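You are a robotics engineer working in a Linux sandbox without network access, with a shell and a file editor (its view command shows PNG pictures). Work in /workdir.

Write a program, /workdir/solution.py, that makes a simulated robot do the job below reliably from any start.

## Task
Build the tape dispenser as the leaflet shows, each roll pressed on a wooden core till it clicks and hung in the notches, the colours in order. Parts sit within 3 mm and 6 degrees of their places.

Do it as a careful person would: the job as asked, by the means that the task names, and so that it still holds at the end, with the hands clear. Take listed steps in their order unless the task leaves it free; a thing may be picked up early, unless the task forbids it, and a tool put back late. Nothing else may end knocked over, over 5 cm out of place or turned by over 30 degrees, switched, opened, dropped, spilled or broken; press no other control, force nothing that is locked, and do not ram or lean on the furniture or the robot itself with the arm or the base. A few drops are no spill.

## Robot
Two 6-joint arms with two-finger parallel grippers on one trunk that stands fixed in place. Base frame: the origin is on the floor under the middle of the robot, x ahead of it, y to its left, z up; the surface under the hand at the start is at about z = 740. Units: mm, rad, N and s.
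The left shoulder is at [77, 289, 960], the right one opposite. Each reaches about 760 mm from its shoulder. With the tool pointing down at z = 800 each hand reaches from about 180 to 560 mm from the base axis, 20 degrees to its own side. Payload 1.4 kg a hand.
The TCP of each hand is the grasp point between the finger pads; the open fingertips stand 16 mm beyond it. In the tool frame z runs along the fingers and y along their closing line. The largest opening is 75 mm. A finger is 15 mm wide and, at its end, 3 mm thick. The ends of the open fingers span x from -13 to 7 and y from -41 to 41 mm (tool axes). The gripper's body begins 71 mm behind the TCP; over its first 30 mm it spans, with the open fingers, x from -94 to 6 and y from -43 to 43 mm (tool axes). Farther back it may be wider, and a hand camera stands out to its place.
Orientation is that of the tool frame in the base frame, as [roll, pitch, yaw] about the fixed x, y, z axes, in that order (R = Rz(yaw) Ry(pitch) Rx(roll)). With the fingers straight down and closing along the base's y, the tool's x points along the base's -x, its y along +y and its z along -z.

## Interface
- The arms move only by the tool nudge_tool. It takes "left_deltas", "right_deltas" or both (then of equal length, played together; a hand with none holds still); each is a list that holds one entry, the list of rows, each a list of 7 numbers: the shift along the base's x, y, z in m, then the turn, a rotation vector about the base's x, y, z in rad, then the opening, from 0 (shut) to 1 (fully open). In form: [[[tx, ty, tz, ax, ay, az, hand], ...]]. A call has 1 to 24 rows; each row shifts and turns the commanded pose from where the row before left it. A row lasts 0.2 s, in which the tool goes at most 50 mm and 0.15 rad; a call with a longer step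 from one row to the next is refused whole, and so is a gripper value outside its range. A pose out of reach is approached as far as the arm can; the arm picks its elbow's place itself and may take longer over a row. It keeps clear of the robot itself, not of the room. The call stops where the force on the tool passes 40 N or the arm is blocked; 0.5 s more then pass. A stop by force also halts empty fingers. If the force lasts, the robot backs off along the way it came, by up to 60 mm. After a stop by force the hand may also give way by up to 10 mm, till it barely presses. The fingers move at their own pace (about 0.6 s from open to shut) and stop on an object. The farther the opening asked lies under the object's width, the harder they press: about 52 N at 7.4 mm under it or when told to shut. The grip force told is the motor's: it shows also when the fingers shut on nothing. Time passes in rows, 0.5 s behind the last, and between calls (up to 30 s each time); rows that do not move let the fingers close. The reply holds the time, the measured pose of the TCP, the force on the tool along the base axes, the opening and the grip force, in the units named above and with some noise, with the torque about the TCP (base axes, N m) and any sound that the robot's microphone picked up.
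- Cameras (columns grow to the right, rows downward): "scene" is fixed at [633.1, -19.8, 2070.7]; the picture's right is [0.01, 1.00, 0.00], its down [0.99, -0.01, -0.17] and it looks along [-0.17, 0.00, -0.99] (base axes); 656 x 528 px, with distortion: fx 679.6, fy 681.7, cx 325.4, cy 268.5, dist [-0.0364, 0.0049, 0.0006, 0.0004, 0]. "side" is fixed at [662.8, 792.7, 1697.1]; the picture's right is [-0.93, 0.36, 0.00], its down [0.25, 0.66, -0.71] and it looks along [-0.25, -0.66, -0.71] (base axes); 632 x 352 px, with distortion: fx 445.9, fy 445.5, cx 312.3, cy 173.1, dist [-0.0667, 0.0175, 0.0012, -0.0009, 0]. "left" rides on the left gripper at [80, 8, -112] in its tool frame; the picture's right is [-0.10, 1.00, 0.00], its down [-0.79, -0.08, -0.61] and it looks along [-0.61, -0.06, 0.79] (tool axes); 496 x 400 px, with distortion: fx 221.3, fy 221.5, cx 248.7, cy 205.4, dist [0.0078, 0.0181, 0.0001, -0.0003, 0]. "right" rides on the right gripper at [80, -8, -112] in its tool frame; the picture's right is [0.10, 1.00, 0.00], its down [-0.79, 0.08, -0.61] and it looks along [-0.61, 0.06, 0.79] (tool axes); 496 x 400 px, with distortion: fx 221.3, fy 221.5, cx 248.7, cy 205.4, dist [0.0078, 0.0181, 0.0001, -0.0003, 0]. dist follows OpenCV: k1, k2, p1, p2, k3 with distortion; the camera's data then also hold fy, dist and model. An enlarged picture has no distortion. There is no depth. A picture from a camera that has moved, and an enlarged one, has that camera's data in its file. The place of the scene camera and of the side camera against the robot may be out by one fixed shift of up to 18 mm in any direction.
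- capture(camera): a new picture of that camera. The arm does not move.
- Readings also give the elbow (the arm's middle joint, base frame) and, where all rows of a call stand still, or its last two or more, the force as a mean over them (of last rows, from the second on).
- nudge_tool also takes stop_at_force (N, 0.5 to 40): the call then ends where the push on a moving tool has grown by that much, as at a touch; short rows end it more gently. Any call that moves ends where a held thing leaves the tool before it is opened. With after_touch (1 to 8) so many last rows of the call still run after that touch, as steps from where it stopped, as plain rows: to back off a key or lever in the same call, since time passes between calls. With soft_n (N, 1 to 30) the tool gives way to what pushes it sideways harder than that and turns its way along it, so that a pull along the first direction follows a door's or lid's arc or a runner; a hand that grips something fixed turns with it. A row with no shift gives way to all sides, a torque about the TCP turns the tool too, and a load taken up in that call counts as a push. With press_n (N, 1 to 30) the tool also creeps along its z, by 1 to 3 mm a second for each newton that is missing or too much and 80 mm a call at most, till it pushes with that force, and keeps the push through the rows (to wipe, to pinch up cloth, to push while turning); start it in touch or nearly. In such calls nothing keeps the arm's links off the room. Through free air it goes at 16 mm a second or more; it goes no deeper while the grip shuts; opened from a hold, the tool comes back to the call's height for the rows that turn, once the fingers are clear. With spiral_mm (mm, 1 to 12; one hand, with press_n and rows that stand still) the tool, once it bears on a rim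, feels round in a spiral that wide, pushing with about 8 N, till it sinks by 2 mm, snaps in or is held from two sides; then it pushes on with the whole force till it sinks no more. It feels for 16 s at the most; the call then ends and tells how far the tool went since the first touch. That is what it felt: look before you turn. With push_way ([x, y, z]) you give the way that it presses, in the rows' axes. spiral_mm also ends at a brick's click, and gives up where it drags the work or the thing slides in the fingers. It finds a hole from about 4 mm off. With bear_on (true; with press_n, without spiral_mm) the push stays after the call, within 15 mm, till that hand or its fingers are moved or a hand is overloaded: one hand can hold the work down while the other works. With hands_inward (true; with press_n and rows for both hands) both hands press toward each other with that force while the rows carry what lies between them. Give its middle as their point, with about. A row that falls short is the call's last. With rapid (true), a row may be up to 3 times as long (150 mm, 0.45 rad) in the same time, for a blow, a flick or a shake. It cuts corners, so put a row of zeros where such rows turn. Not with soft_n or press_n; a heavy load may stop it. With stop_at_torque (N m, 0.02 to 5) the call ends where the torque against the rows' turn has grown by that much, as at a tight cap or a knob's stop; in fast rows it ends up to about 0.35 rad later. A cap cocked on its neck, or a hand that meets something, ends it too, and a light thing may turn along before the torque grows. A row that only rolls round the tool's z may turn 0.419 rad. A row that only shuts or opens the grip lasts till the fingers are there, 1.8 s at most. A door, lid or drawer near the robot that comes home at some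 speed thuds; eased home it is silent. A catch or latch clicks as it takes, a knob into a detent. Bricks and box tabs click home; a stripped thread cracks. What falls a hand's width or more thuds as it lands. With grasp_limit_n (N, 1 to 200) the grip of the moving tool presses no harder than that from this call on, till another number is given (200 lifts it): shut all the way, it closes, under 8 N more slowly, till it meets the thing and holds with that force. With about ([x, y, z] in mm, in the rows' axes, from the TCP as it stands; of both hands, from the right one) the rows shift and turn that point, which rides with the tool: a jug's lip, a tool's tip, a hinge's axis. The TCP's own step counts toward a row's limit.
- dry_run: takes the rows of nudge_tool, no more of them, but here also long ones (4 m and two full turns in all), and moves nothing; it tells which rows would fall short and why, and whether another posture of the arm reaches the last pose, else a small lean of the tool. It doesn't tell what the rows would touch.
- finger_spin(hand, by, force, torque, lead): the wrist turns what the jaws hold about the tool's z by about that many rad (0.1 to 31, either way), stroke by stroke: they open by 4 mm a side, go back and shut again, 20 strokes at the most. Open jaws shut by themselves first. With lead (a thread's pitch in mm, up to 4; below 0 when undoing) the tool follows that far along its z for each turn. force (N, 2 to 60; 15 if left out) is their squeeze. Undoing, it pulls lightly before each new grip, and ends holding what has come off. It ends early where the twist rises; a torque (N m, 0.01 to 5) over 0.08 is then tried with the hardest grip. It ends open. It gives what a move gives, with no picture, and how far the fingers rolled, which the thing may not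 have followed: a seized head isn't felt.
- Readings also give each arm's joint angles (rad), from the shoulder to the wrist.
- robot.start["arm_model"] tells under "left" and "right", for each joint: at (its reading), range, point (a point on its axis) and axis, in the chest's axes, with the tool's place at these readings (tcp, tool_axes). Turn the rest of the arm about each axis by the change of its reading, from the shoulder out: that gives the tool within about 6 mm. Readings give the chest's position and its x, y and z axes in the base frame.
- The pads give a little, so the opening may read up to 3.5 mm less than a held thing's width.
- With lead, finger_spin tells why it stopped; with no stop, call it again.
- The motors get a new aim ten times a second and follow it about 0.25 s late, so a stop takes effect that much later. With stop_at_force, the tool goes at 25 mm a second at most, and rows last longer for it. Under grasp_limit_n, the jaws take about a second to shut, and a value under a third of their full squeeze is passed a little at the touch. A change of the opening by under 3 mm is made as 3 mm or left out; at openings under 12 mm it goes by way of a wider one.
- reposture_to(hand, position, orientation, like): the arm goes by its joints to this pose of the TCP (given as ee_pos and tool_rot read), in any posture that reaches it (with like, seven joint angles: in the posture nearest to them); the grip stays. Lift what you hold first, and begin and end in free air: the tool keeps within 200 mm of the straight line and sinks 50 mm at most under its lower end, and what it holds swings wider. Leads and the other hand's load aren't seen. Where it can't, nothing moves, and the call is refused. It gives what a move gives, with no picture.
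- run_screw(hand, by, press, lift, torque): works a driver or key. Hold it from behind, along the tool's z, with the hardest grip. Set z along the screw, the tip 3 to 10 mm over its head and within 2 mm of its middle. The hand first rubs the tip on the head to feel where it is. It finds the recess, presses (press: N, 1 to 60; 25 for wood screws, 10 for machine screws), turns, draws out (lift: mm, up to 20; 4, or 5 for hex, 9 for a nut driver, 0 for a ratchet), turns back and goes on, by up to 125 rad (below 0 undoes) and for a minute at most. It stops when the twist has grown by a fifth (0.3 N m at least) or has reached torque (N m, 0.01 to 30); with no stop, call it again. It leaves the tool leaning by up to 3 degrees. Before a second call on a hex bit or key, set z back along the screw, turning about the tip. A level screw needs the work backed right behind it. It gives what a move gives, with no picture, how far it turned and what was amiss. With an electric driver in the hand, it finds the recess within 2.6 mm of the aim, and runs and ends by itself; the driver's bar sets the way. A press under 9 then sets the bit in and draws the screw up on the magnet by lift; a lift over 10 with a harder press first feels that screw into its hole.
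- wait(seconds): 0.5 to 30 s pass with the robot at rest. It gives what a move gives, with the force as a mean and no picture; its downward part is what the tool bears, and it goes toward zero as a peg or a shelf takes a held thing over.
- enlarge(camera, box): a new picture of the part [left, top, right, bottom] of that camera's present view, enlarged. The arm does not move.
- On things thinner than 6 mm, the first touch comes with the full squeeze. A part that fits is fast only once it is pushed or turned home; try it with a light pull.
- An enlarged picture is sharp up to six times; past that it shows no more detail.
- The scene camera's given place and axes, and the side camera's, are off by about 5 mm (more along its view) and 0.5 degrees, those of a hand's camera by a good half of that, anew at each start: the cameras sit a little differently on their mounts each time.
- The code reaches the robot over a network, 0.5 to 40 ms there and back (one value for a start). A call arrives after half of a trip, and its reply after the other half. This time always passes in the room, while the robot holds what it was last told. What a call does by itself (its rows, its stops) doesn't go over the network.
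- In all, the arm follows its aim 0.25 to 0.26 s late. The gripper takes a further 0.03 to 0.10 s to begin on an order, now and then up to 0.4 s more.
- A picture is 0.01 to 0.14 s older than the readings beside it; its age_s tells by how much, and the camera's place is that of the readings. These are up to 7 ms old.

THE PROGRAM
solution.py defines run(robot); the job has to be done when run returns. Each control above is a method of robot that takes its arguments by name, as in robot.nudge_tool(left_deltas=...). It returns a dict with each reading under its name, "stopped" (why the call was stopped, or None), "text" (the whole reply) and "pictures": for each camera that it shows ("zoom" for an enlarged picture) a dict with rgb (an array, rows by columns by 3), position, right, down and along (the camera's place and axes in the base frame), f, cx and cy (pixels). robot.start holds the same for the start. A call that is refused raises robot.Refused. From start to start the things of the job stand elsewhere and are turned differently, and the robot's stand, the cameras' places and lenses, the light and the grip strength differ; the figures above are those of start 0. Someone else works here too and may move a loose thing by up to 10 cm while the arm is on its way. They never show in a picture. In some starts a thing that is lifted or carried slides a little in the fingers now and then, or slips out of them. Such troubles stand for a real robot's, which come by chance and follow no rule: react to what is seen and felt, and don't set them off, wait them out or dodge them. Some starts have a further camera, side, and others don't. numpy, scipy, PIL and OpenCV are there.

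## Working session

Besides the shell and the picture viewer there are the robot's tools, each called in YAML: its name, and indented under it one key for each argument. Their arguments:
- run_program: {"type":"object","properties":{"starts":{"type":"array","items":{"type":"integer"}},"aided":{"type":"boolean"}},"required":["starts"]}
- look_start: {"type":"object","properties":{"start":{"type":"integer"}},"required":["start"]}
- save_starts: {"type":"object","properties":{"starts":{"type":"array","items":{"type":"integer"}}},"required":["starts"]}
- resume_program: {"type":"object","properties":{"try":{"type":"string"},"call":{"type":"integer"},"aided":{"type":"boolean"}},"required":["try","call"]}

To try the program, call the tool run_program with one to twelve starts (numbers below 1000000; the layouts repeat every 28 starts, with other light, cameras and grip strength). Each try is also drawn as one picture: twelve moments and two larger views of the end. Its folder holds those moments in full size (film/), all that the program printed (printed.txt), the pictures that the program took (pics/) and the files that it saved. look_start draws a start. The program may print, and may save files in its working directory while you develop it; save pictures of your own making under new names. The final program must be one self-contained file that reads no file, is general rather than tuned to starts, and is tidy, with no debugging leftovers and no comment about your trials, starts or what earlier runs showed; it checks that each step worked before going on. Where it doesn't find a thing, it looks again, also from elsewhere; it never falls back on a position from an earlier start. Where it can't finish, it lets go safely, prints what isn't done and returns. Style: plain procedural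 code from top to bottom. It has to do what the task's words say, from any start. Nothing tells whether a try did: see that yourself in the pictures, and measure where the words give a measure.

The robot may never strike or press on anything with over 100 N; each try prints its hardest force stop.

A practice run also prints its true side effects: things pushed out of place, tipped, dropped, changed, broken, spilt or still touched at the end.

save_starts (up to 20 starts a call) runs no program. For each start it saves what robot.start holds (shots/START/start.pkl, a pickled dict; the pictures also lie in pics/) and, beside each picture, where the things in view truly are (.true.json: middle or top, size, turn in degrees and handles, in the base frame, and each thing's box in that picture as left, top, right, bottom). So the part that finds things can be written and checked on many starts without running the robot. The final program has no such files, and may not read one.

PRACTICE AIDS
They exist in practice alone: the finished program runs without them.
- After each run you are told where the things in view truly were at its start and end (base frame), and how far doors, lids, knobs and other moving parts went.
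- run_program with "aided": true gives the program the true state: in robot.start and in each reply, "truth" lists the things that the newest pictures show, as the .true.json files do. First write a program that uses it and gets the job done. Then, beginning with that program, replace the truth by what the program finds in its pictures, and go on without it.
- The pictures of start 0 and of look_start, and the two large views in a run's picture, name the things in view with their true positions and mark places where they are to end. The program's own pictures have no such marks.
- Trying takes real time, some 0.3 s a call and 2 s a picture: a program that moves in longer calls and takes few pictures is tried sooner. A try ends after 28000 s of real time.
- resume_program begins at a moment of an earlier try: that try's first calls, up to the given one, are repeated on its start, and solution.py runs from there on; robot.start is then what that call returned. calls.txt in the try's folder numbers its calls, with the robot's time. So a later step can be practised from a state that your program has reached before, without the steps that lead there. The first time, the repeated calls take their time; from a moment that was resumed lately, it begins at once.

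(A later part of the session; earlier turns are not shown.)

run_program:
  starts: [1024,1025,1026,1027,1028,1029,1030,1031,1032,1033,1034,1035]

```text
start 1024: the program ran to its end; ended at 968 s after 541 calls; force stops 0; side effects: none; picture: runs/046_start1024/film.png
truly, at the start (base frame, mm): dispenser base middle [380.0, 63.0, 748.0], turned 1.0 degrees; notched cheek middle [465.0, 367.0, 772.0], turned -90.0 degrees; notched cheek middle [465.0, 331.0, 772.0], turned -90.0 degrees; notched cheek middle [465.0, 295.0, 772.0], turned -90.0 degrees; notched cheek middle [465.0, 259.0, 772.0], turned -90.0 degrees; notched cheek middle [465.0, 223.0, 772.0], turned -90.0 degrees; combed rail middle [355.0, 280.0, 757.0], turned -90.0 degrees; wooden core middle [412.0, 177.0, 754.0], turned -83.0 degrees; wooden core middle [495.0, 7.0, 754.0], turned -8.0 degrees; wooden core middle [579.0, -201.0, 754.0], turned 179.0 degrees; wooden core middle [305.0, 200.0, 754.0], turned -88.0 degrees; red tape roll middle [481.0, -210.0, 747.0], turned 54.0 degrees; yellow tape roll middle [316.0, -46.0, 747.0], turned -49.0 degrees; green tape roll middle [392.0, -202.0, 747.0], turned -90.0 degrees; blue tape roll middle [323.0, -130.0, 747.0], turned -73.0 degrees; front cover middle [347.0, -404.0, 755.0], turned -89.0 degrees
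truly, at the end (base frame, mm): dispenser base middle [403.0, 69.0, 748.0], turned -90.0 degrees; notched cheek middle [403.0, 127.0, 774.0], turned -91.0 degrees; notched cheek middle [403.0, 98.0, 774.0], turned -90.0 degrees; notched cheek middle [403.0, 69.0, 774.0], turned -90.0 degrees; notched cheek middle [402.0, 40.0, 774.0], turned -90.0 degrees; notched cheek middle [402.0, 12.0, 775.0], turned -90.0 degrees; combed rail middle [370.0, 70.0, 786.0], turned -90.0 degrees; wooden core middle [415.0, 26.0, 786.0], turned -179.0 degrees; wooden core middle [415.0, 83.0, 786.0], turned 180.0 degrees; wooden core middle [414.0, 113.0, 786.0], turned 0.0 degrees; wooden core middle [414.0, 54.0, 786.0], turned 180.0 degrees; red tape roll middle [414.0, 113.0, 786.0], turned 0.0 degrees; yellow tape roll middle [415.0, 83.0, 786.0], turned 180.0 degrees; green tape roll middle [414.0, 54.0, 786.0], turned 180.0 degrees; blue tape roll middle [415.0, 26.0, 786.0], turned -179.0 degrees; orange paper block middle [335.0, -485.0, 755.0], turned -91.0 degrees
the dispenser is built

start 1025: the program ran to its end; ended at 1067 s after 586 calls; force stops 0; side effects: none; picture: runs/046_start1025/film.png
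truly, at the start (base frame, mm): dispenser base middle [401.0, -71.0, 748.0], turned -36.0 degrees; notched cheek middle [694.0, 37.0, 772.0], turned -135.0 degrees; notched cheek middle [669.0, 11.0, 772.0], turned -135.0 degrees; notched cheek middle [643.0, -14.0, 772.0], turned -135.0 degrees; notched cheek middle [618.0, -40.0, 772.0], turned -135.0 degrees; notched cheek middle [593.0, -65.0, 772.0], turned -135.0 degrees; combed rail middle [555.0, 53.0, 757.0], turned -135.0 degrees; wooden core middle [424.0, -285.0, 761.0], turned -135.0 degrees; wooden core middle [252.0, -386.0, 754.0], turned -59.0 degrees; wooden core middle [319.0, -158.0, 754.0], turned 158.0 degrees; wooden core middle [319.0, -288.0, 761.0], turned -135.0 degrees; red tape roll middle [404.0, -465.0, 747.0], turned -98.0 degrees; yellow tape roll middle [514.0, -157.0, 747.0], turned -36.0 degrees; green tape roll middle [195.0, -292.0, 747.0], turned -143.0 degrees; blue tape roll middle [453.0, 38.0, 747.0], turned 21.0 degrees; leaflet middle [623.0, -283.0, 873.0], turned -135.0 degrees
truly, at the end (base frame, mm): dispenser base middle [431.0, -99.0, 748.0], turned -135.0 degrees; notched cheek middle [471.0, -58.0, 775.0], turned -135.0 degrees; notched cheek middle [451.0, -79.0, 774.0], turned -135.0 degrees; notched cheek middle [431.0, -99.0, 774.0], turned -135.0 degrees; notched cheek middle [410.0, -119.0, 775.0], turned -135.0 degrees; notched cheek middle [389.0, -140.0, 775.0], turned -135.0 degrees; combed rail middle [407.0, -76.0, 786.0], turned -135.0 degrees; wooden core middle [449.0, -97.0, 786.0], turned -45.0 degrees; wooden core middle [409.0, -137.0, 786.0], turned -45.0 degrees; wooden core middle [429.0, -118.0, 786.0], turned 135.0 degrees; wooden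 core middle [470.0, -77.0, 786.0], turned 135.0 degrees; red tape roll middle [470.0, -77.0, 786.0], turned -45.0 degrees; yellow tape roll middle [449.0, -97.0, 786.0], turned -45.0 degrees; green tape roll middle [429.0, -118.0, 786.0], turned 135.0 degrees; blue tape roll middle [409.0, -137.0, 786.0], turned -46.0 degrees; green paper block middle [163.0, -522.0, 755.0], turned -136.0 degrees
mishap: the base is not where it was
the dispenser is built

start 1026: the program ran to its end; ended at 1077 s after 585 calls; force stops 0; side effects: none; picture: runs/046_start1026/film.png
truly, at the start (base frame, mm): dispenser base middle [492.0, -28.0, 748.0], turned -128.0 degrees; notched cheek middle [694.0, 178.0, 772.0], turned -135.0 degrees; notched cheek middle [669.0, 153.0, 772.0], turned -135.0 degrees; notched cheek middle [643.0, 127.0, 772.0], turned -135.0 degrees; notched cheek middle [618.0, 102.0, 772.0], turned -135.0 degrees; notched cheek middle [593.0, 76.0, 772.0], turned -135.0 degrees; combed rail middle [555.0, 194.0, 757.0], turned -135.0 degrees; wooden core middle [343.0, 70.0, 754.0], turned -65.0 degrees; wooden core middle [311.0, -286.0, 754.0], turned -37.0 degrees; wooden core middle [468.0, 217.0, 754.0], turned -41.0 degrees; wooden core middle [248.0, -207.0, 754.0], turned 44.0 degrees; red tape roll middle [361.0, -326.0, 747.0], turned 55.0 degrees; yellow tape roll middle [279.0, -7.0, 747.0], turned -44.0 degrees; green tape roll middle [383.0, 7.0, 747.0], turned 38.0 degrees; blue tape roll middle [442.0, 75.0, 747.0], turned 56.0 degrees; pink paper block middle [232.0, -333.0, 755.0], turned -136.0 degrees
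truly, at the end (base frame, mm): dispenser base middle [492.0, -28.0, 748.0], turned -128.0 degrees; notched cheek middle [528.0, 17.0, 774.0], turned -128.0 degrees; notched cheek middle [510.0, -5.0, 774.0], turned -128.0 degrees; notched cheek middle [492.0, -29.0, 774.0], turned -128.0 degrees; notched cheek middle [475.0, -51.0, 774.0], turned -128.0 degrees; notched cheek middle [457.0, -74.0, 774.0], turned -128.0 degrees; combed rail middle [466.0, -8.0, 786.0], turned -128.0 degrees; wooden core middle [493.0, -47.0, 786.0], turned 142.0 degrees; wooden core middle [528.0, -1.0, 786.0], turned -38.0 degrees; wooden core middle [475.0, -71.0, 786.0], turned 142.0 degrees; wooden core middle [511.0, -24.0, 786.0], turned -38.0 degrees; red tape roll middle [528.0, -1.0, 786.0], turned 142.0 degrees; yellow tape roll middle [511.0, -24.0, 786.0], turned 142.0 degrees; green tape roll middle [493.0, -47.0, 786.0], turned -38.0 degrees; blue tape roll middle [475.0, -71.0, 786.0], turned -38.0 degrees; leaflet middle [142.0, -623.0, 873.0], turned -135.0 degrees
the dispenser is built

start 1027: the program ran to its end; ended at 1141 s after 600 calls; force stops 0; side effects: none; picture: runs/046_start1027/film.png
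truly, at the start (base frame, mm): dispenser base middle [480.0, -57.0, 748.0], turned 122.0 degrees; notched cheek middle [694.0, 107.0, 772.0], turned -135.0 degrees; notched cheek middle [669.0, 82.0, 772.0], turned -135.0 degrees; notched cheek middle [643.0, 57.0, 772.0], turned -135.0 degrees; notched cheek middle [618.0, 31.0, 772.0], turned -135.0 degrees; notched cheek middle [593.0, 6.0, 772.0], turned -135.0 degrees; combed rail middle [555.0, 124.0, 757.0], turned -135.0 degrees; wooden core middle [346.0, 0.0, 754.0], turned -116.0 degrees; wooden core middle [313.0, -322.0, 754.0], turned -122.0 degrees; wooden core middle [414.0, -157.0, 756.0], turned 93.0 degrees; wooden core middle [319.0, -217.0, 761.0], turned -135.0 degrees; red tape roll middle [446.0, -397.0, 747.0], turned -70.0 degrees; yellow tape roll middle [324.0, -108.0, 747.0], turned -117.0 degrees; green tape roll middle [200.0, -239.0, 747.0], turned -135.0 degrees; blue tape roll middle [246.0, -143.0, 747.0], turned -135.0 degrees; leaflet middle [623.0, -213.0, 873.0], turned -135.0 degrees
truly, at the end (base frame, mm): dispenser base middle [458.0, -37.0, 748.0], turned -135.0 degrees; notched cheek middle [499.0, 3.0, 774.0], turned -135.0 degrees; notched cheek middle [479.0, -17.0, 774.0], turned -135.0 degrees; notched cheek middle [458.0, -37.0, 774.0], turned -136.0 degrees; notched cheek middle [437.0, -58.0, 774.0], turned -135.0 degrees; notched cheek middle [417.0, -78.0, 774.0], turned -135.0 degrees; combed rail middle [435.0, -14.0, 786.0], turned -135.0 degrees; wooden core middle [455.0, -56.0, 786.0], turned 134.0 degrees; wooden core middle [476.0, -36.0, 786.0], turned 134.0 degrees; wooden core middle [435.0, -76.0, 786.0], turned -45.0 degrees; wooden core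 middle [497.0, -16.0, 786.0], turned 135.0 degrees; red tape roll middle [497.0, -16.0, 786.0], turned 135.0 degrees; yellow tape roll middle [476.0, -36.0, 786.0], turned 134.0 degrees; green tape roll middle [455.0, -56.0, 786.0], turned 134.0 degrees; blue tape roll middle [435.0, -76.0, 786.0], turned 135.0 degrees; green paper block middle [163.0, -451.0, 755.0], turned -136.0 degrees
mishap: the red roll has moved
mishap: the red roll is not where it was
the dispenser is built

start 1028: the program ran to its end; ended at 915 s after 506 calls; force stops 0; side effects: none; picture: runs/046_start1028/film.png
truly, at the start (base frame, mm): dispenser base middle [457.0, -108.0, 748.0], turned -134.0 degrees; notched cheek middle [659.0, 72.0, 772.0], turned -135.0 degrees; notched cheek middle [634.0, 47.0, 772.0], turned -135.0 degrees; notched cheek middle [608.0, 21.0, 772.0], turned -135.0 degrees; notched cheek middle [583.0, -4.0, 772.0], turned -135.0 degrees; notched cheek middle [557.0, -29.0, 772.0], turned -135.0 degrees; combed rail middle [520.0, 89.0, 757.0], turned -135.0 degrees; wooden core middle [238.0, -161.0, 754.0], turned 78.0 degrees; wooden core middle [335.0, -303.0, 761.0], turned -135.0 degrees; wooden core middle [327.0, -147.0, 754.0], turned -143.0 degrees; wooden core middle [284.0, -252.0, 761.0], turned -135.0 degrees; red tape roll middle [298.0, -396.0, 747.0], turned 84.0 degrees; yellow tape roll middle [291.0, -73.0, 747.0], turned -86.0 degrees; green tape roll middle [192.0, -248.0, 747.0], turned -105.0 degrees; blue tape roll middle [393.0, -29.0, 747.0], turned 115.0 degrees; leaflet middle [587.0, -248.0, 873.0], turned -135.0 degrees
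truly, at the end (base frame, mm): dispenser base middle [457.0, -108.0, 748.0], turned -134.0 degrees; notched cheek middle [496.0, -66.0, 774.0], turned -134.0 degrees; notched cheek middle [476.0, -87.0, 774.0], turned -134.0 degrees; notched cheek middle [456.0, -108.0, 774.0], turned -134.0 degrees; notched cheek middle [436.0, -129.0, 774.0], turned -134.0 degrees; notched cheek middle [417.0, -150.0, 774.0], turned -134.0 degrees; combed rail middle [432.0, -85.0, 786.0], turned -133.0 degrees; wooden core middle [455.0, -127.0, 786.0], turned -44.0 degrees; wooden core middle [475.0, -106.0, 786.0], turned 137.0 degrees; wooden core middle [435.0, -147.0, 786.0], turned 136.0 degrees; wooden core middle [495.0, -85.0, 786.0], turned 137.0 degrees; red tape roll middle [495.0, -85.0, 786.0], turned -43.0 degrees; yellow tape roll middle [475.0, -106.0, 786.0], turned 137.0 degrees; green tape roll middle [455.0, -127.0, 786.0], turned 136.0 degrees; blue tape roll middle [435.0, -147.0, 786.0], turned 136.0 degrees; green paper block middle [128.0, -486.0, 755.0], turned -136.0 degrees
the dispenser is built

start 1029: the program ran to its end; ended at 1094 s after 614 calls; force stops 0; side effects: none; picture: runs/046_start1029/film.png
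truly, at the start (base frame, mm): dispenser base middle [506.0, 61.0, 748.0], turned -92.0 degrees; notched cheek middle [515.0, 317.0, 772.0], turned -90.0 degrees; notched cheek middle [515.0, 281.0, 772.0], turned -90.0 degrees; notched cheek middle [515.0, 245.0, 772.0], turned -90.0 degrees; notched cheek middle [515.0, 209.0, 772.0], turned -90.0 degrees; notched cheek middle [515.0, 173.0, 772.0], turned -90.0 degrees; combed rail middle [405.0, 230.0, 757.0], turned -90.0 degrees; wooden core middle [385.0, -103.0, 754.0], turned -17.0 degrees; wooden core middle [444.0, -112.0, 756.0], turned -138.0 degrees; wooden core middle [612.0, -285.0, 754.0], turned -66.0 degrees; wooden core middle [479.0, -178.0, 761.0], turned -90.0 degrees; red tape roll middle [540.0, -273.0, 747.0], turned 65.0 degrees; yellow tape roll middle [387.0, 95.0, 747.0], turned -107.0 degrees; green tape roll middle [352.0, -245.0, 747.0], turned -99.0 degrees; blue tape roll middle [352.0, 18.0, 747.0], turned 102.0 degrees; leaflet middle [683.0, 53.0, 873.0], turned -88.0 degrees
truly, at the end (base frame, mm): dispenser base middle [506.0, 61.0, 748.0], turned -92.0 degrees; notched cheek middle [508.0, 119.0, 774.0], turned -92.0 degrees; notched cheek middle [507.0, 90.0, 774.0], turned -92.0 degrees; notched cheek middle [506.0, 61.0, 774.0], turned -92.0 degrees; notched cheek middle [505.0, 32.0, 774.0], turned -93.0 degrees; notched cheek middle [503.0, 3.0, 774.0], turned -93.0 degrees; combed rail middle [473.0, 62.0, 786.0], turned -92.0 degrees; wooden core middle [518.0, 76.0, 786.0], turned 178.0 degrees; wooden core middle [517.0, 47.0, 786.0], turned 178.0 degrees; wooden core middle [515.0, 17.0, 786.0], turned 175.0 degrees; wooden core middle [520.0, 105.0, 786.0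], turned -2.0 degrees; red tape roll middle [520.0, 105.0, 786.0], turned 178.0 degrees; yellow tape roll middle [518.0, 76.0, 786.0], turned 178.0 degrees; green tape roll middle [517.0, 47.0, 786.0], turned 178.0 degrees; blue tape roll middle [515.0, 17.0, 786.0], turned -5.0 degrees; orange paper block middle [385.0, -535.0, 755.0], turned -91.0 degrees
mishap: the blue roll is not in the right hand
the dispenser is built

start 1030: the program ran to its end; ended at 1035 s after 595 calls; force stops 1, the hardest at 40 N; side effects: none; picture: runs/046_start1030/film.png
truly, at the start (base frame, mm): dispenser base middle [495.0, -49.0, 748.0], turned 129.0 degrees; notched cheek middle [694.0, 107.0, 772.0], turned -135.0 degrees; notched cheek middle [669.0, 82.0, 772.0], turned -135.0 degrees; notched cheek middle [643.0, 57.0, 772.0], turned -135.0 degrees; notched cheek middle [618.0, 31.0, 772.0], turned -135.0 degrees; notched cheek middle [593.0, 6.0, 772.0], turned -135.0 degrees; combed rail middle [555.0, 124.0, 757.0], turned -135.0 degrees; wooden core middle [424.0, -214.0, 761.0], turned -135.0 degrees; wooden core middle [370.0, -268.0, 761.0], turned -135.0 degrees; wooden core middle [344.0, 2.0, 754.0], turned -1.0 degrees; wooden core middle [340.0, -94.0, 754.0], turned -36.0 degrees; red tape roll middle [334.0, -364.0, 747.0], turned -12.0 degrees; yellow tape roll middle [513.0, 188.0, 747.0], turned 114.0 degrees; green tape roll middle [188.0, -218.0, 747.0], turned -157.0 degrees; blue tape roll middle [265.0, -73.0, 747.0], turned -142.0 degrees; leaflet middle [623.0, -213.0, 873.0], turned -135.0 degrees
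truly, at the end (base frame, mm): dispenser base middle [472.0, -48.0, 748.0], turned -135.0 degrees; notched cheek middle [512.0, -7.0, 774.0], turned -135.0 degrees; notched cheek middle [492.0, -27.0, 774.0], turned -135.0 degrees; notched cheek middle [471.0, -48.0, 774.0], turned -135.0 degrees; notched cheek middle [451.0, -68.0, 774.0], turned -135.0 degrees; notched cheek middle [430.0, -88.0, 774.0], turned -135.0 degrees; combed rail middle [448.0, -24.0, 786.0], turned -135.0 degrees; wooden core middle [511.0, -25.0, 786.0], turned 135.0 degrees; wooden core middle [490.0, -46.0, 786.0], turned -46.0 degrees; wooden core middle [448.0, -87.0, 786.0], turned 134.0 degrees; wooden core middle [469.0, -66.0, 786.0], turned 135.0 degrees; red tape roll middle [511.0, -25.0, 786.0], turned -45.0 degrees; yellow tape roll middle [490.0, -46.0, 786.0], turned 134.0 degrees; green tape roll middle [469.0, -66.0, 786.0], turned 135.0 degrees; blue tape roll middle [448.0, -87.0, 786.0], turned -46.0 degrees; green paper block middle [163.0, -451.0, 755.0], turned -136.0 degrees
the dispenser is built

start 1031: the program ran to its end; ended at 1030 s after 571 calls; force stops 0; side effects: none; picture: runs/046_start1031/film.png
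truly, at the start (base frame, mm): dispenser base middle [493.0, -97.0, 748.0], turned -126.0 degrees; notched cheek middle [694.0, 107.0, 772.0], turned -135.0 degrees; notched cheek middle [669.0, 82.0, 772.0], turned -135.0 degrees; notched cheek middle [643.0, 57.0, 772.0], turned -135.0 degrees; notched cheek middle [618.0, 31.0, 772.0], turned -135.0 degrees; notched cheek middle [593.0, 6.0, 772.0], turned -135.0 degrees; combed rail middle [555.0, 124.0, 757.0], turned -135.0 degrees; wooden core middle [370.0, -267.0, 761.0], turned -154.0 degrees; wooden core middle [279.0, -135.0, 754.0], turned -17.0 degrees; wooden core middle [373.0, -163.0, 761.0], turned -135.0 degrees; wooden core middle [417.0, 5.0, 754.0], turned -45.0 degrees; red tape roll middle [362.0, -386.0, 747.0], turned 31.0 degrees; yellow tape roll middle [445.0, 87.0, 747.0], turned -75.0 degrees; green tape roll middle [209.0, -228.0, 747.0], turned -127.0 degrees; blue tape roll middle [383.0, -46.0, 747.0], turned 144.0 degrees; leaflet middle [613.0, -224.0, 873.0], turned -135.0 degrees
truly, at the end (base frame, mm): dispenser base middle [492.0, -96.0, 748.0], turned -126.0 degrees; notched cheek middle [527.0, -50.0, 774.0], turned -126.0 degrees; notched cheek middle [509.0, -73.0, 774.0], turned -127.0 degrees; notched cheek middle [492.0, -96.0, 774.0], turned -127.0 degrees; notched cheek middle [475.0, -119.0, 774.0], turned -126.0 degrees; notched cheek middle [457.0, -142.0, 774.0], turned -127.0 degrees; combed rail middle [466.0, -76.0, 786.0], turned -126.0 degrees; wooden core middle [510.0, -92.0, 786.0], turned -36.0 degrees; wooden core middle [493.0, -114.0, 786.0], turned 144.0 degrees; wooden core middle [528.0, -69.0, 786.0], turned 144.0 degrees; wooden core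 middle [475.0, -138.0, 786.0], turned 144.0 degrees; red tape roll middle [528.0, -69.0, 786.0], turned -36.0 degrees; yellow tape roll middle [510.0, -92.0, 786.0], turned -36.0 degrees; green tape roll middle [493.0, -114.0, 786.0], turned 144.0 degrees; blue tape roll middle [475.0, -138.0, 786.0], turned -36.0 degrees; green paper block middle [163.0, -451.0, 755.0], turned -136.0 degrees
the dispenser is built

start 1032: the program ran to its end; ended at 1057 s after 570 calls; force stops 0; side effects: none; picture: runs/046_start1032/film.png
truly, at the start (base frame, mm): dispenser base middle [467.0, -63.0, 748.0], turned -132.0 degrees; notched cheek middle [659.0, 143.0, 772.0], turned -135.0 degrees; notched cheek middle [634.0, 117.0, 772.0], turned -135.0 degrees; notched cheek middle [608.0, 92.0, 772.0], turned -135.0 degrees; notched cheek middle [583.0, 66.0, 772.0], turned -135.0 degrees; notched cheek middle [557.0, 41.0, 772.0], turned -135.0 degrees; combed rail middle [520.0, 159.0, 757.0], turned -135.0 degrees; wooden core middle [388.0, -179.0, 761.0], turned -135.0 degrees; wooden core middle [336.0, -315.0, 754.0], turned -17.0 degrees; wooden core middle [366.0, -416.0, 754.0], turned 106.0 degrees; wooden core middle [280.0, -135.0, 756.0], turned -89.0 degrees; red tape roll middle [194.0, -195.0, 747.0], turned -113.0 degrees; yellow tape roll middle [368.0, 6.0, 747.0], turned -112.0 degrees; green tape roll middle [262.0, -14.0, 747.0], turned -57.0 degrees; blue tape roll middle [401.0, 95.0, 747.0], turned -163.0 degrees; leaflet middle [587.0, -177.0, 873.0], turned -135.0 degrees
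truly, at the end (base frame, mm): dispenser base middle [467.0, -63.0, 748.0], turned -132.0 degrees; notched cheek middle [506.0, -20.0, 775.0], turned -132.0 degrees; notched cheek middle [486.0, -41.0, 774.0], turned -132.0 degrees; notched cheek middle [466.0, -63.0, 774.0], turned -132.0 degrees; notched cheek middle [448.0, -84.0, 775.0], turned -132.0 degrees; notched cheek middle [428.0, -106.0, 775.0], turned -133.0 degrees; combed rail middle [442.0, -41.0, 786.0], turned -132.0 degrees; wooden core middle [505.0, -39.0, 786.0], turned -43.0 degrees; wooden core middle [486.0, -60.0, 786.0], turned 137.0 degrees; wooden core middle [447.0, -103.0, 786.0], turned 137.0 degrees; wooden core middle [466.0, -82.0, 786.0], turned 139.0 degrees; red tape roll middle [505.0, -39.0, 786.0], turned 137.0 degrees; yellow tape roll middle [486.0, -60.0, 786.0], turned 137.0 degrees; green tape roll middle [466.0, -82.0, 786.0], turned 139.0 degrees; blue tape roll middle [447.0, -103.0, 786.0], turned 137.0 degrees; leaflet middle [107.0, -658.0, 873.0], turned -135.0 degrees
the dispenser is built

start 1033: the program ran to its end; ended at 1078 s after 594 calls; force stops 0; side effects: none; picture: runs/046_start1033/film.png
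truly, at the start (base frame, mm): dispenser base middle [511.0, -83.0, 748.0], turned -138.0 degrees; notched cheek middle [694.0, 108.0, 772.0], turned -135.0 degrees; notched cheek middle [669.0, 82.0, 772.0], turned -135.0 degrees; notched cheek middle [643.0, 57.0, 772.0], turned -135.0 degrees; notched cheek middle [618.0, 31.0, 772.0], turned -135.0 degrees; notched cheek middle [593.0, 6.0, 772.0], turned -135.0 degrees; combed rail middle [555.0, 124.0, 757.0], turned -135.0 degrees; wooden core middle [347.0, 19.0, 754.0], turned -179.0 degrees; wooden core middle [327.0, -88.0, 754.0], turned -92.0 degrees; wooden core middle [426.0, -393.0, 754.0], turned 117.0 degrees; wooden core middle [353.0, -433.0, 754.0], turned -93.0 degrees; red tape roll middle [347.0, -332.0, 747.0], turned -55.0 degrees; yellow tape roll middle [437.0, 69.0, 747.0], turned 76.0 degrees; green tape roll middle [234.0, -268.0, 747.0], turned -40.0 degrees; blue tape roll middle [262.0, -160.0, 747.0], turned -128.0 degrees; pink paper block middle [232.0, -404.0, 755.0], turned -136.0 degrees
truly, at the end (base frame, mm): dispenser base middle [509.0, -82.0, 748.0], turned -139.0 degrees; notched cheek middle [552.0, -43.0, 774.0], turned -138.0 degrees; notched cheek middle [531.0, -62.0, 774.0], turned -138.0 degrees; notched cheek middle [509.0, -82.0, 774.0], turned -138.0 degrees; notched cheek middle [487.0, -101.0, 774.0], turned -138.0 degrees; notched cheek middle [466.0, -120.0, 774.0], turned -138.0 degrees; combed rail middle [487.0, -57.0, 786.0], turned -138.0 degrees; wooden core middle [528.0, -81.0, 786.0], turned 132.0 degrees; wooden core middle [549.0, -62.0, 786.0], turned 131.0 degrees; wooden core middle [484.0, -119.0, 786.0], turned -49.0 degrees; wooden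 core middle [506.0, -100.0, 786.0], turned -49.0 degrees; red tape roll middle [549.0, -62.0, 786.0], turned 131.0 degrees; yellow tape roll middle [528.0, -81.0, 786.0], turned 132.0 degrees; green tape roll middle [506.0, -100.0, 786.0], turned 131.0 degrees; blue tape roll middle [484.0, -119.0, 786.0], turned 131.0 degrees; green paper block middle [163.0, -451.0, 755.0], turned -136.0 degrees
mishap: the core is not where it was
the dispenser is built

start 1034: the program ran to its end; ended at 1122 s after 614 calls; force stops 0; side effects: none; picture: runs/046_start1034/film.png
truly, at the start (base frame, mm): dispenser base middle [448.0, -19.0, 748.0], turned -40.0 degrees; notched cheek middle [659.0, 143.0, 772.0], turned -135.0 degrees; notched cheek middle [634.0, 117.0, 772.0], turned -135.0 degrees; notched cheek middle [608.0, 92.0, 772.0], turned -135.0 degrees; notched cheek middle [583.0, 66.0, 772.0], turned -135.0 degrees; notched cheek middle [557.0, 41.0, 772.0], turned -135.0 degrees; combed rail middle [520.0, 159.0, 757.0], turned -135.0 degrees; wooden core middle [404.0, 133.0, 754.0], turned -130.0 degrees; wooden core middle [244.0, -218.0, 754.0], turned 104.0 degrees; wooden core middle [425.0, -129.0, 754.0], turned -148.0 degrees; wooden core middle [275.0, -127.0, 754.0], turned 158.0 degrees; red tape roll middle [285.0, -284.0, 747.0], turned -122.0 degrees; yellow tape roll middle [306.0, -60.0, 747.0], turned -132.0 degrees; green tape roll middle [331.0, -357.0, 747.0], turned -167.0 degrees; blue tape roll middle [269.0, 2.0, 747.0], turned -123.0 degrees; leaflet middle [587.0, -177.0, 873.0], turned -135.0 degrees
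truly, at the end (base frame, mm): dispenser base middle [428.0, -4.0, 748.0], turned -135.0 degrees; notched cheek middle [469.0, 37.0, 774.0], turned -135.0 degrees; notched cheek middle [448.0, 17.0, 774.0], turned -135.0 degrees; notched cheek middle [428.0, -4.0, 774.0], turned -135.0 degrees; notched cheek middle [408.0, -24.0, 774.0], turned -135.0 degrees; notched cheek middle [387.0, -45.0, 774.0], turned -135.0 degrees; combed rail middle [405.0, 19.0, 786.0], turned -135.0 degrees; wooden core middle [426.0, -23.0, 786.0], turned -45.0 degrees; wooden core middle [447.0, -3.0, 786.0], turned -45.0 degrees; wooden core middle [467.0, 18.0, 786.0], turned 135.0 degrees; wooden core middle [405.0, -43.0, 786.0], turned 135.0 degrees; red tape roll middle [467.0, 18.0, 786.0], turned 135.0 degrees; yellow tape roll middle [447.0, -3.0, 786.0], turned 135.0 degrees; green tape roll middle [426.0, -23.0, 786.0], turned 135.0 degrees; blue tape roll middle [405.0, -43.0, 786.0], turned 135.0 degrees; leaflet middle [107.0, -658.0, 873.0], turned -135.0 degrees
the dispenser is built

start 1035: the program ran to its end; ended at 681 s after 312 calls; force stops 0; side effects: none; picture: runs/046_start1035/film.png
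truly, at the start (base frame, mm): dispenser base middle [363.0, 171.0, 748.0], turned -84.0 degrees; notched cheek middle [365.0, 467.0, 772.0], turned -90.0 degrees; notched cheek middle [365.0, 431.0, 772.0], turned -90.0 degrees; notched cheek middle [365.0, 395.0, 772.0], turned -90.0 degrees; notched cheek middle [365.0, 359.0, 772.0], turned -90.0 degrees; notched cheek middle [365.0, 323.0, 772.0], turned -90.0 degrees; combed rail middle [255.0, 380.0, 757.0], turned -90.0 degrees; wooden core middle [419.0, -122.0, 754.0], turned 54.0 degrees; wooden core middle [323.0, -108.0, 754.0], turned -2.0 degrees; wooden core middle [186.0, 56.0, 754.0], turned -42.0 degrees; wooden core middle [329.0, -28.0, 761.0], turned -90.0 degrees; red tape roll middle [541.0, -101.0, 747.0], turned -37.0 degrees; yellow tape roll middle [244.0, 252.0, 747.0], turned 117.0 degrees; green tape roll middle [261.0, -12.0, 747.0], turned 68.0 degrees; blue tape roll middle [226.0, 154.0, 747.0], turned -27.0 degrees; leaflet middle [541.0, 190.0, 873.0], turned -90.0 degrees
truly, at the end (base frame, mm): dispenser base middle [363.0, 171.0, 748.0], turned -84.0 degrees; notched cheek middle [357.0, 228.0, 774.0], turned -84.0 degrees; notched cheek middle [360.0, 200.0, 774.0], turned -84.0 degrees; notched cheek middle [364.0, 171.0, 774.0], turned -84.0 degrees; notched cheek middle [367.0, 142.0, 774.0], turned -84.0 degrees; notched cheek middle [370.0, 113.0, 774.0], turned -84.0 degrees; combed rail middle [331.0, 167.0, 786.0], turned -84.0 degrees; wooden core middle [419.0, -122.0, 754.0], turned 54.0 degrees; wooden core middle [323.0, -108.0, 754.0], turned -2.0 degrees; wooden core middle [186.0, 56.0, 754.0], turned -42.0 degrees; wooden core middle [329.0, -28.0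, 761.0], turned -90.0 degrees; red tape roll middle [541.0, -101.0, 747.0], turned -37.0 degrees; yellow tape roll middle [244.0, 252.0, 747.0], turned 117.0 degrees; green tape roll middle [261.0, -12.0, 747.0], turned 68.0 degrees; blue tape roll middle [226.0, 154.0, 747.0], turned -27.0 degrees; thumb nut middle [215.0, -464.0, 747.0], turned -90.0 degrees
mishap: the red roll is not where it was
mishap: the red roll is not where it was
mishap: the red roll is not where it was
mishap: the red roll is not where it was
mishap: the red roll is not where it was
mishap: the red roll is not where it was
not done: pressing the red roll onto a core, hanging the red roll, pressing the yellow roll onto a core, hanging the yellow roll, pressing the green roll onto a core, hanging the green roll, pressing the blue roll onto a core, hanging the blue roll
```

View /workdir/runs/046_start1035/film.png

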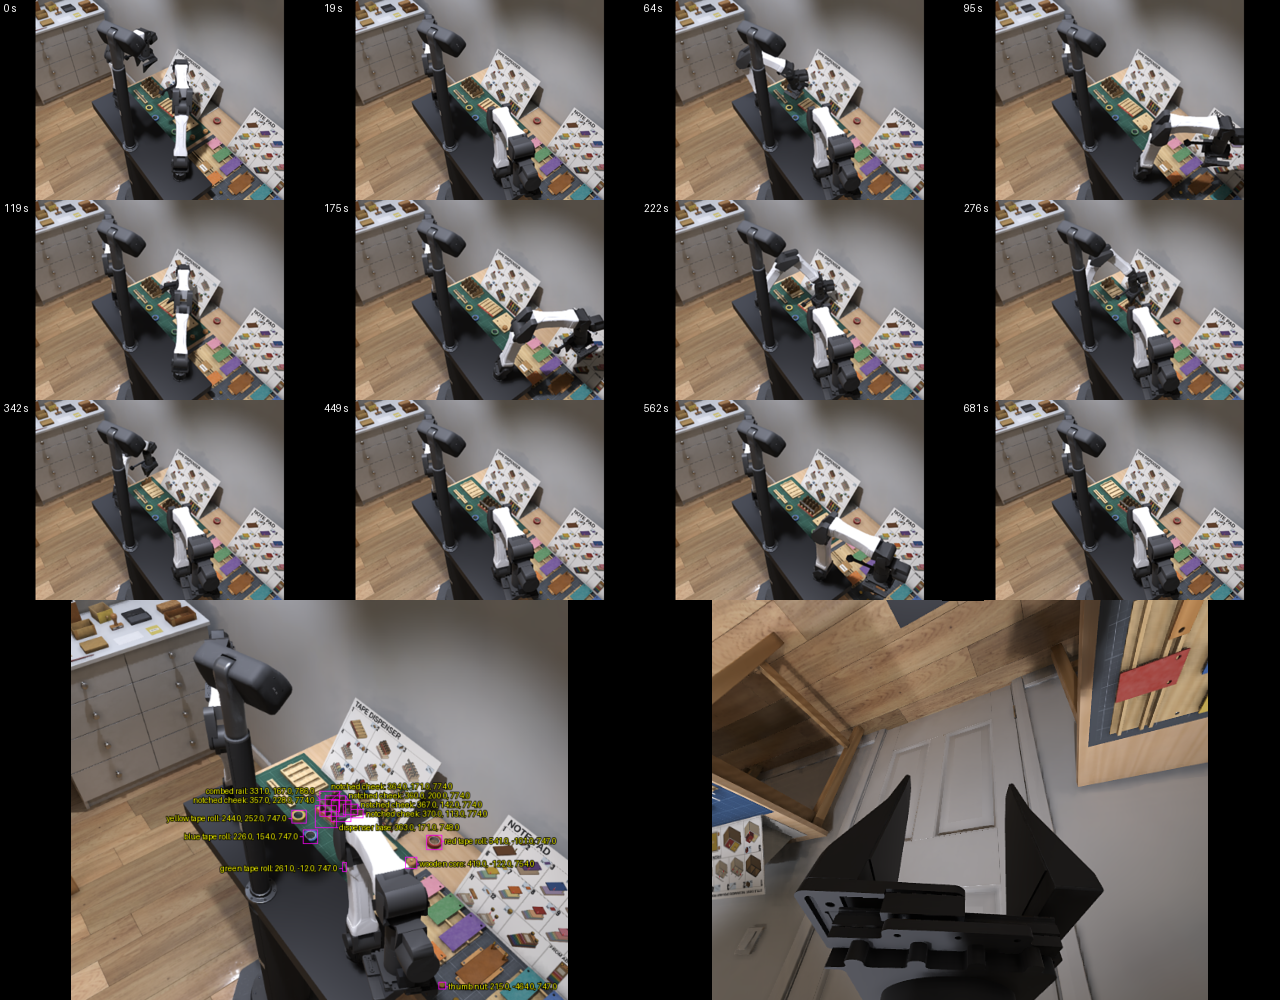

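```bash
cd /workdir && cp solution.py tmp/solution_046.py && rm -rf tmp/src_046 && cp -r src tmp/src_046 && ls runs/046_start1035 runs/046_start1035/pics | head -150 && cat runs/046_start1035/printed.txt && tail -n 100 runs/046_start1035/calls.txt | cut -c1-160
```

```text
runs/046_start1035:
calls.txt
film
film.png
pics
printed.txt
solution.py

runs/046_start1035/pics:
000_left.json
000_left.png
000_right.json
000_right.png
000_scene.json
000_scene.png
000_side.json
000_side.png
010_scene.json
010_scene.png
011_zoom.json
011_zoom.png
012_zoom.json
012_zoom.png
013_zoom.json
013_zoom.png
014_zoom.json
014_zoom.png
015_zoom.json
015_zoom.png
016_zoom.json
016_zoom.png
019_left.json
019_left.png
021_left.json
021_left.png
025_left.json
025_left.png
029_left.json
029_left.png
033_left.json
033_left.png
036_left.json
036_left.png
040_left.json
040_left.png
043_left.json
043_left.png
052_right.json
052_right.png
055_right.json
055_right.png
059_right.json
059_right.png
063_right.json
063_right.png
066_right.json
066_right.png
070_right.json
070_right.png
072_right.json
072_right.png
075_right.json
075_right.png
083_zoom.json
083_zoom.png
085_zoom.json
085_zoom.png
092_zoom.json
092_zoom.png
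094_zoom.json
094_zoom.png
096_zoom.json
096_zoom.png
105_zoom.json
105_zoom.png
108_zoom.json
108_zoom.png
113_zoom.json
113_zoom.png
116_zoom.json
116_zoom.png
118_zoom.json
118_zoom.png
123_zoom.json
123_zoom.png
125_zoom.json
125_zoom.png
127_zoom.json
127_zoom.png
129_zoom.json
129_zoom.png
134_zoom.json
134_zoom.png
137_zoom.json
137_zoom.png
139_zoom.json
139_zoom.png
145_zoom.json
145_zoom.png
147_zoom.json
147_zoom.png
149_zoom.json
149_zoom.png
158_zoom.json
158_zoom.png
161_zoom.json
161_zoom.png
169_zoom.json
169_zoom.png
173_zoom.json
173_zoom.png
176_zoom.json
176_zoom.png
178_zoom.json
178_zoom.png
184_zoom.json
184_zoom.png
186_zoom.json
186_zoom.png
188_zoom.json
188_zoom.png
197_zoom.json
197_zoom.png
200_zoom.json
200_zoom.png
204_zoom.json
204_zoom.png
208_zoom.json
208_zoom.png
210_zoom.json
210_zoom.png
214_zoom.json
214_zoom.png
216_zoom.json
216_zoom.png
218_zoom.json
218_zoom.png
220_zoom.json
220_zoom.png
225_zoom.json
225_zoom.png
228_zoom.json
228_zoom.png
230_zoom.json
230_zoom.png
238_zoom.json
238_zoom.png
240_zoom.json
240_zoom.png
242_zoom.json
mishap: the red roll is not where it was
mishap: the red roll is not where it was
mishap: the red roll is not where it was
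mishap: the red roll is not where it was
mishap: the red roll is not where it was
mishap: the red roll is not where it was
not done: pressing the red roll onto a core, hanging the red roll, pressing the yellow roll onto a core, hanging the yellow roll, pressing the green roll onto a core, hanging the green roll, pressing the blue roll onto a core, hanging the blue roll
213 396.2 s nudge_tool
214 396.3 s enlarge
215 402.9 s nudge_tool
216 405.1 s nudge_tool
217 406.0 s nudge_tool
218 412.1 s nudge_tool
219 417.5 s nudge_tool
220 422.8 s nudge_tool
221 424.6 s nudge_tool
222 424.6 s enlarge
223 430.6 s nudge_tool
224 435.9 s nudge_tool
225 441.2 s nudge_tool
226 443.0 s nudge_tool
227 443.0 s enlarge
228 443.1 s enlarge
229 443.1 s enlarge
230 443.1 s enlarge
231 443.2 s enlarge
232 443.2 s enlarge
233 448.9 s nudge_tool
234 454.4 s nudge_tool
235 457.2 s nudge_tool
236 457.2 s enlarge
237 464.3 s nudge_tool
238 467.0 s nudge_tool
239 467.9 s nudge_tool
240 475.0 s nudge_tool
241 480.4 s nudge_tool
242 485.7 s nudge_tool
243 487.4 s nudge_tool
244 487.5 s enlarge
245 493.6 s nudge_tool
246 498.9 s nudge_tool
247 504.2 s nudge_tool
248 505.9 s nudge_tool
249 506.0 s enlarge
250 506.0 s enlarge
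251 506.1 s enlarge
252 506.1 s enlarge
253 506.2 s enlarge
254 506.2 s enlarge
255 512.5 s nudge_tool
256 518.8 s nudge_tool
257 524.1 s nudge_tool
258 529.5 s nudge_tool
259 531.2 s nudge_tool
260 531.2 s enlarge
261 537.1 s nudge_tool
262 542.4 s nudge_tool
263 547.8 s nudge_tool
264 549.5 s nudge_tool
265 549.5 s enlarge
266 549.6 s enlarge
267 549.6 s enlarge
268 549.7 s enlarge
269 549.7 s enlarge
270 549.8 s enlarge
271 555.5 s nudge_tool
272 562.0 s nudge_tool
273 567.4 s nudge_tool
274 572.7 s nudge_tool
275 574.5 s nudge_tool
276 574.5 s enlarge
277 580.5 s nudge_tool
278 585.8 s nudge_tool
279 591.2 s nudge_tool
280 592.9 s nudge_tool
281 592.9 s enlarge
282 593.0 s enlarge
283 593.0 s enlarge
284 593.1 s enlarge
285 593.1 s enlarge
286 593.2 s enlarge
287 598.8 s nudge_tool
288 605.1 s nudge_tool
289 610.5 s nudge_tool
290 615.8 s nudge_tool
291 617.6 s nudge_tool
292 617.6 s enlarge
293 623.5 s nudge_tool
294 628.8 s nudge_tool
295 634.2 s nudge_tool
296 635.9 s nudge_tool
297 635.9 s enlarge
298 636.0 s enlarge
299 636.0 s enlarge
300 636.1 s enlarge
301 636.1 s enlarge
302 636.2 s enlarge
303 643.0 s nudge_tool
304 649.8 s nudge_tool
305 655.3 s nudge_tool
306 660.7 s nudge_tool
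307 662.5 s nudge_tool
308 662.5 s enlarge
309 668.5 s nudge_tool
310 673.8 s nudge_tool
311 679.1 s nudge_tool
312 680.9 s nudge_tool
```

```bash
cd /workdir && wc -l src/*.py
```

```text
   151 src/a_math.py
   190 src/b_camera.py
   253 src/c_shapes.py
   170 src/c_sight.py
   486 src/d_arm.py
   348 src/e_find.py
   256 src/f_plan.py
   332 src/g_hands.py
   155 src/h_job.py
  2341 total
```

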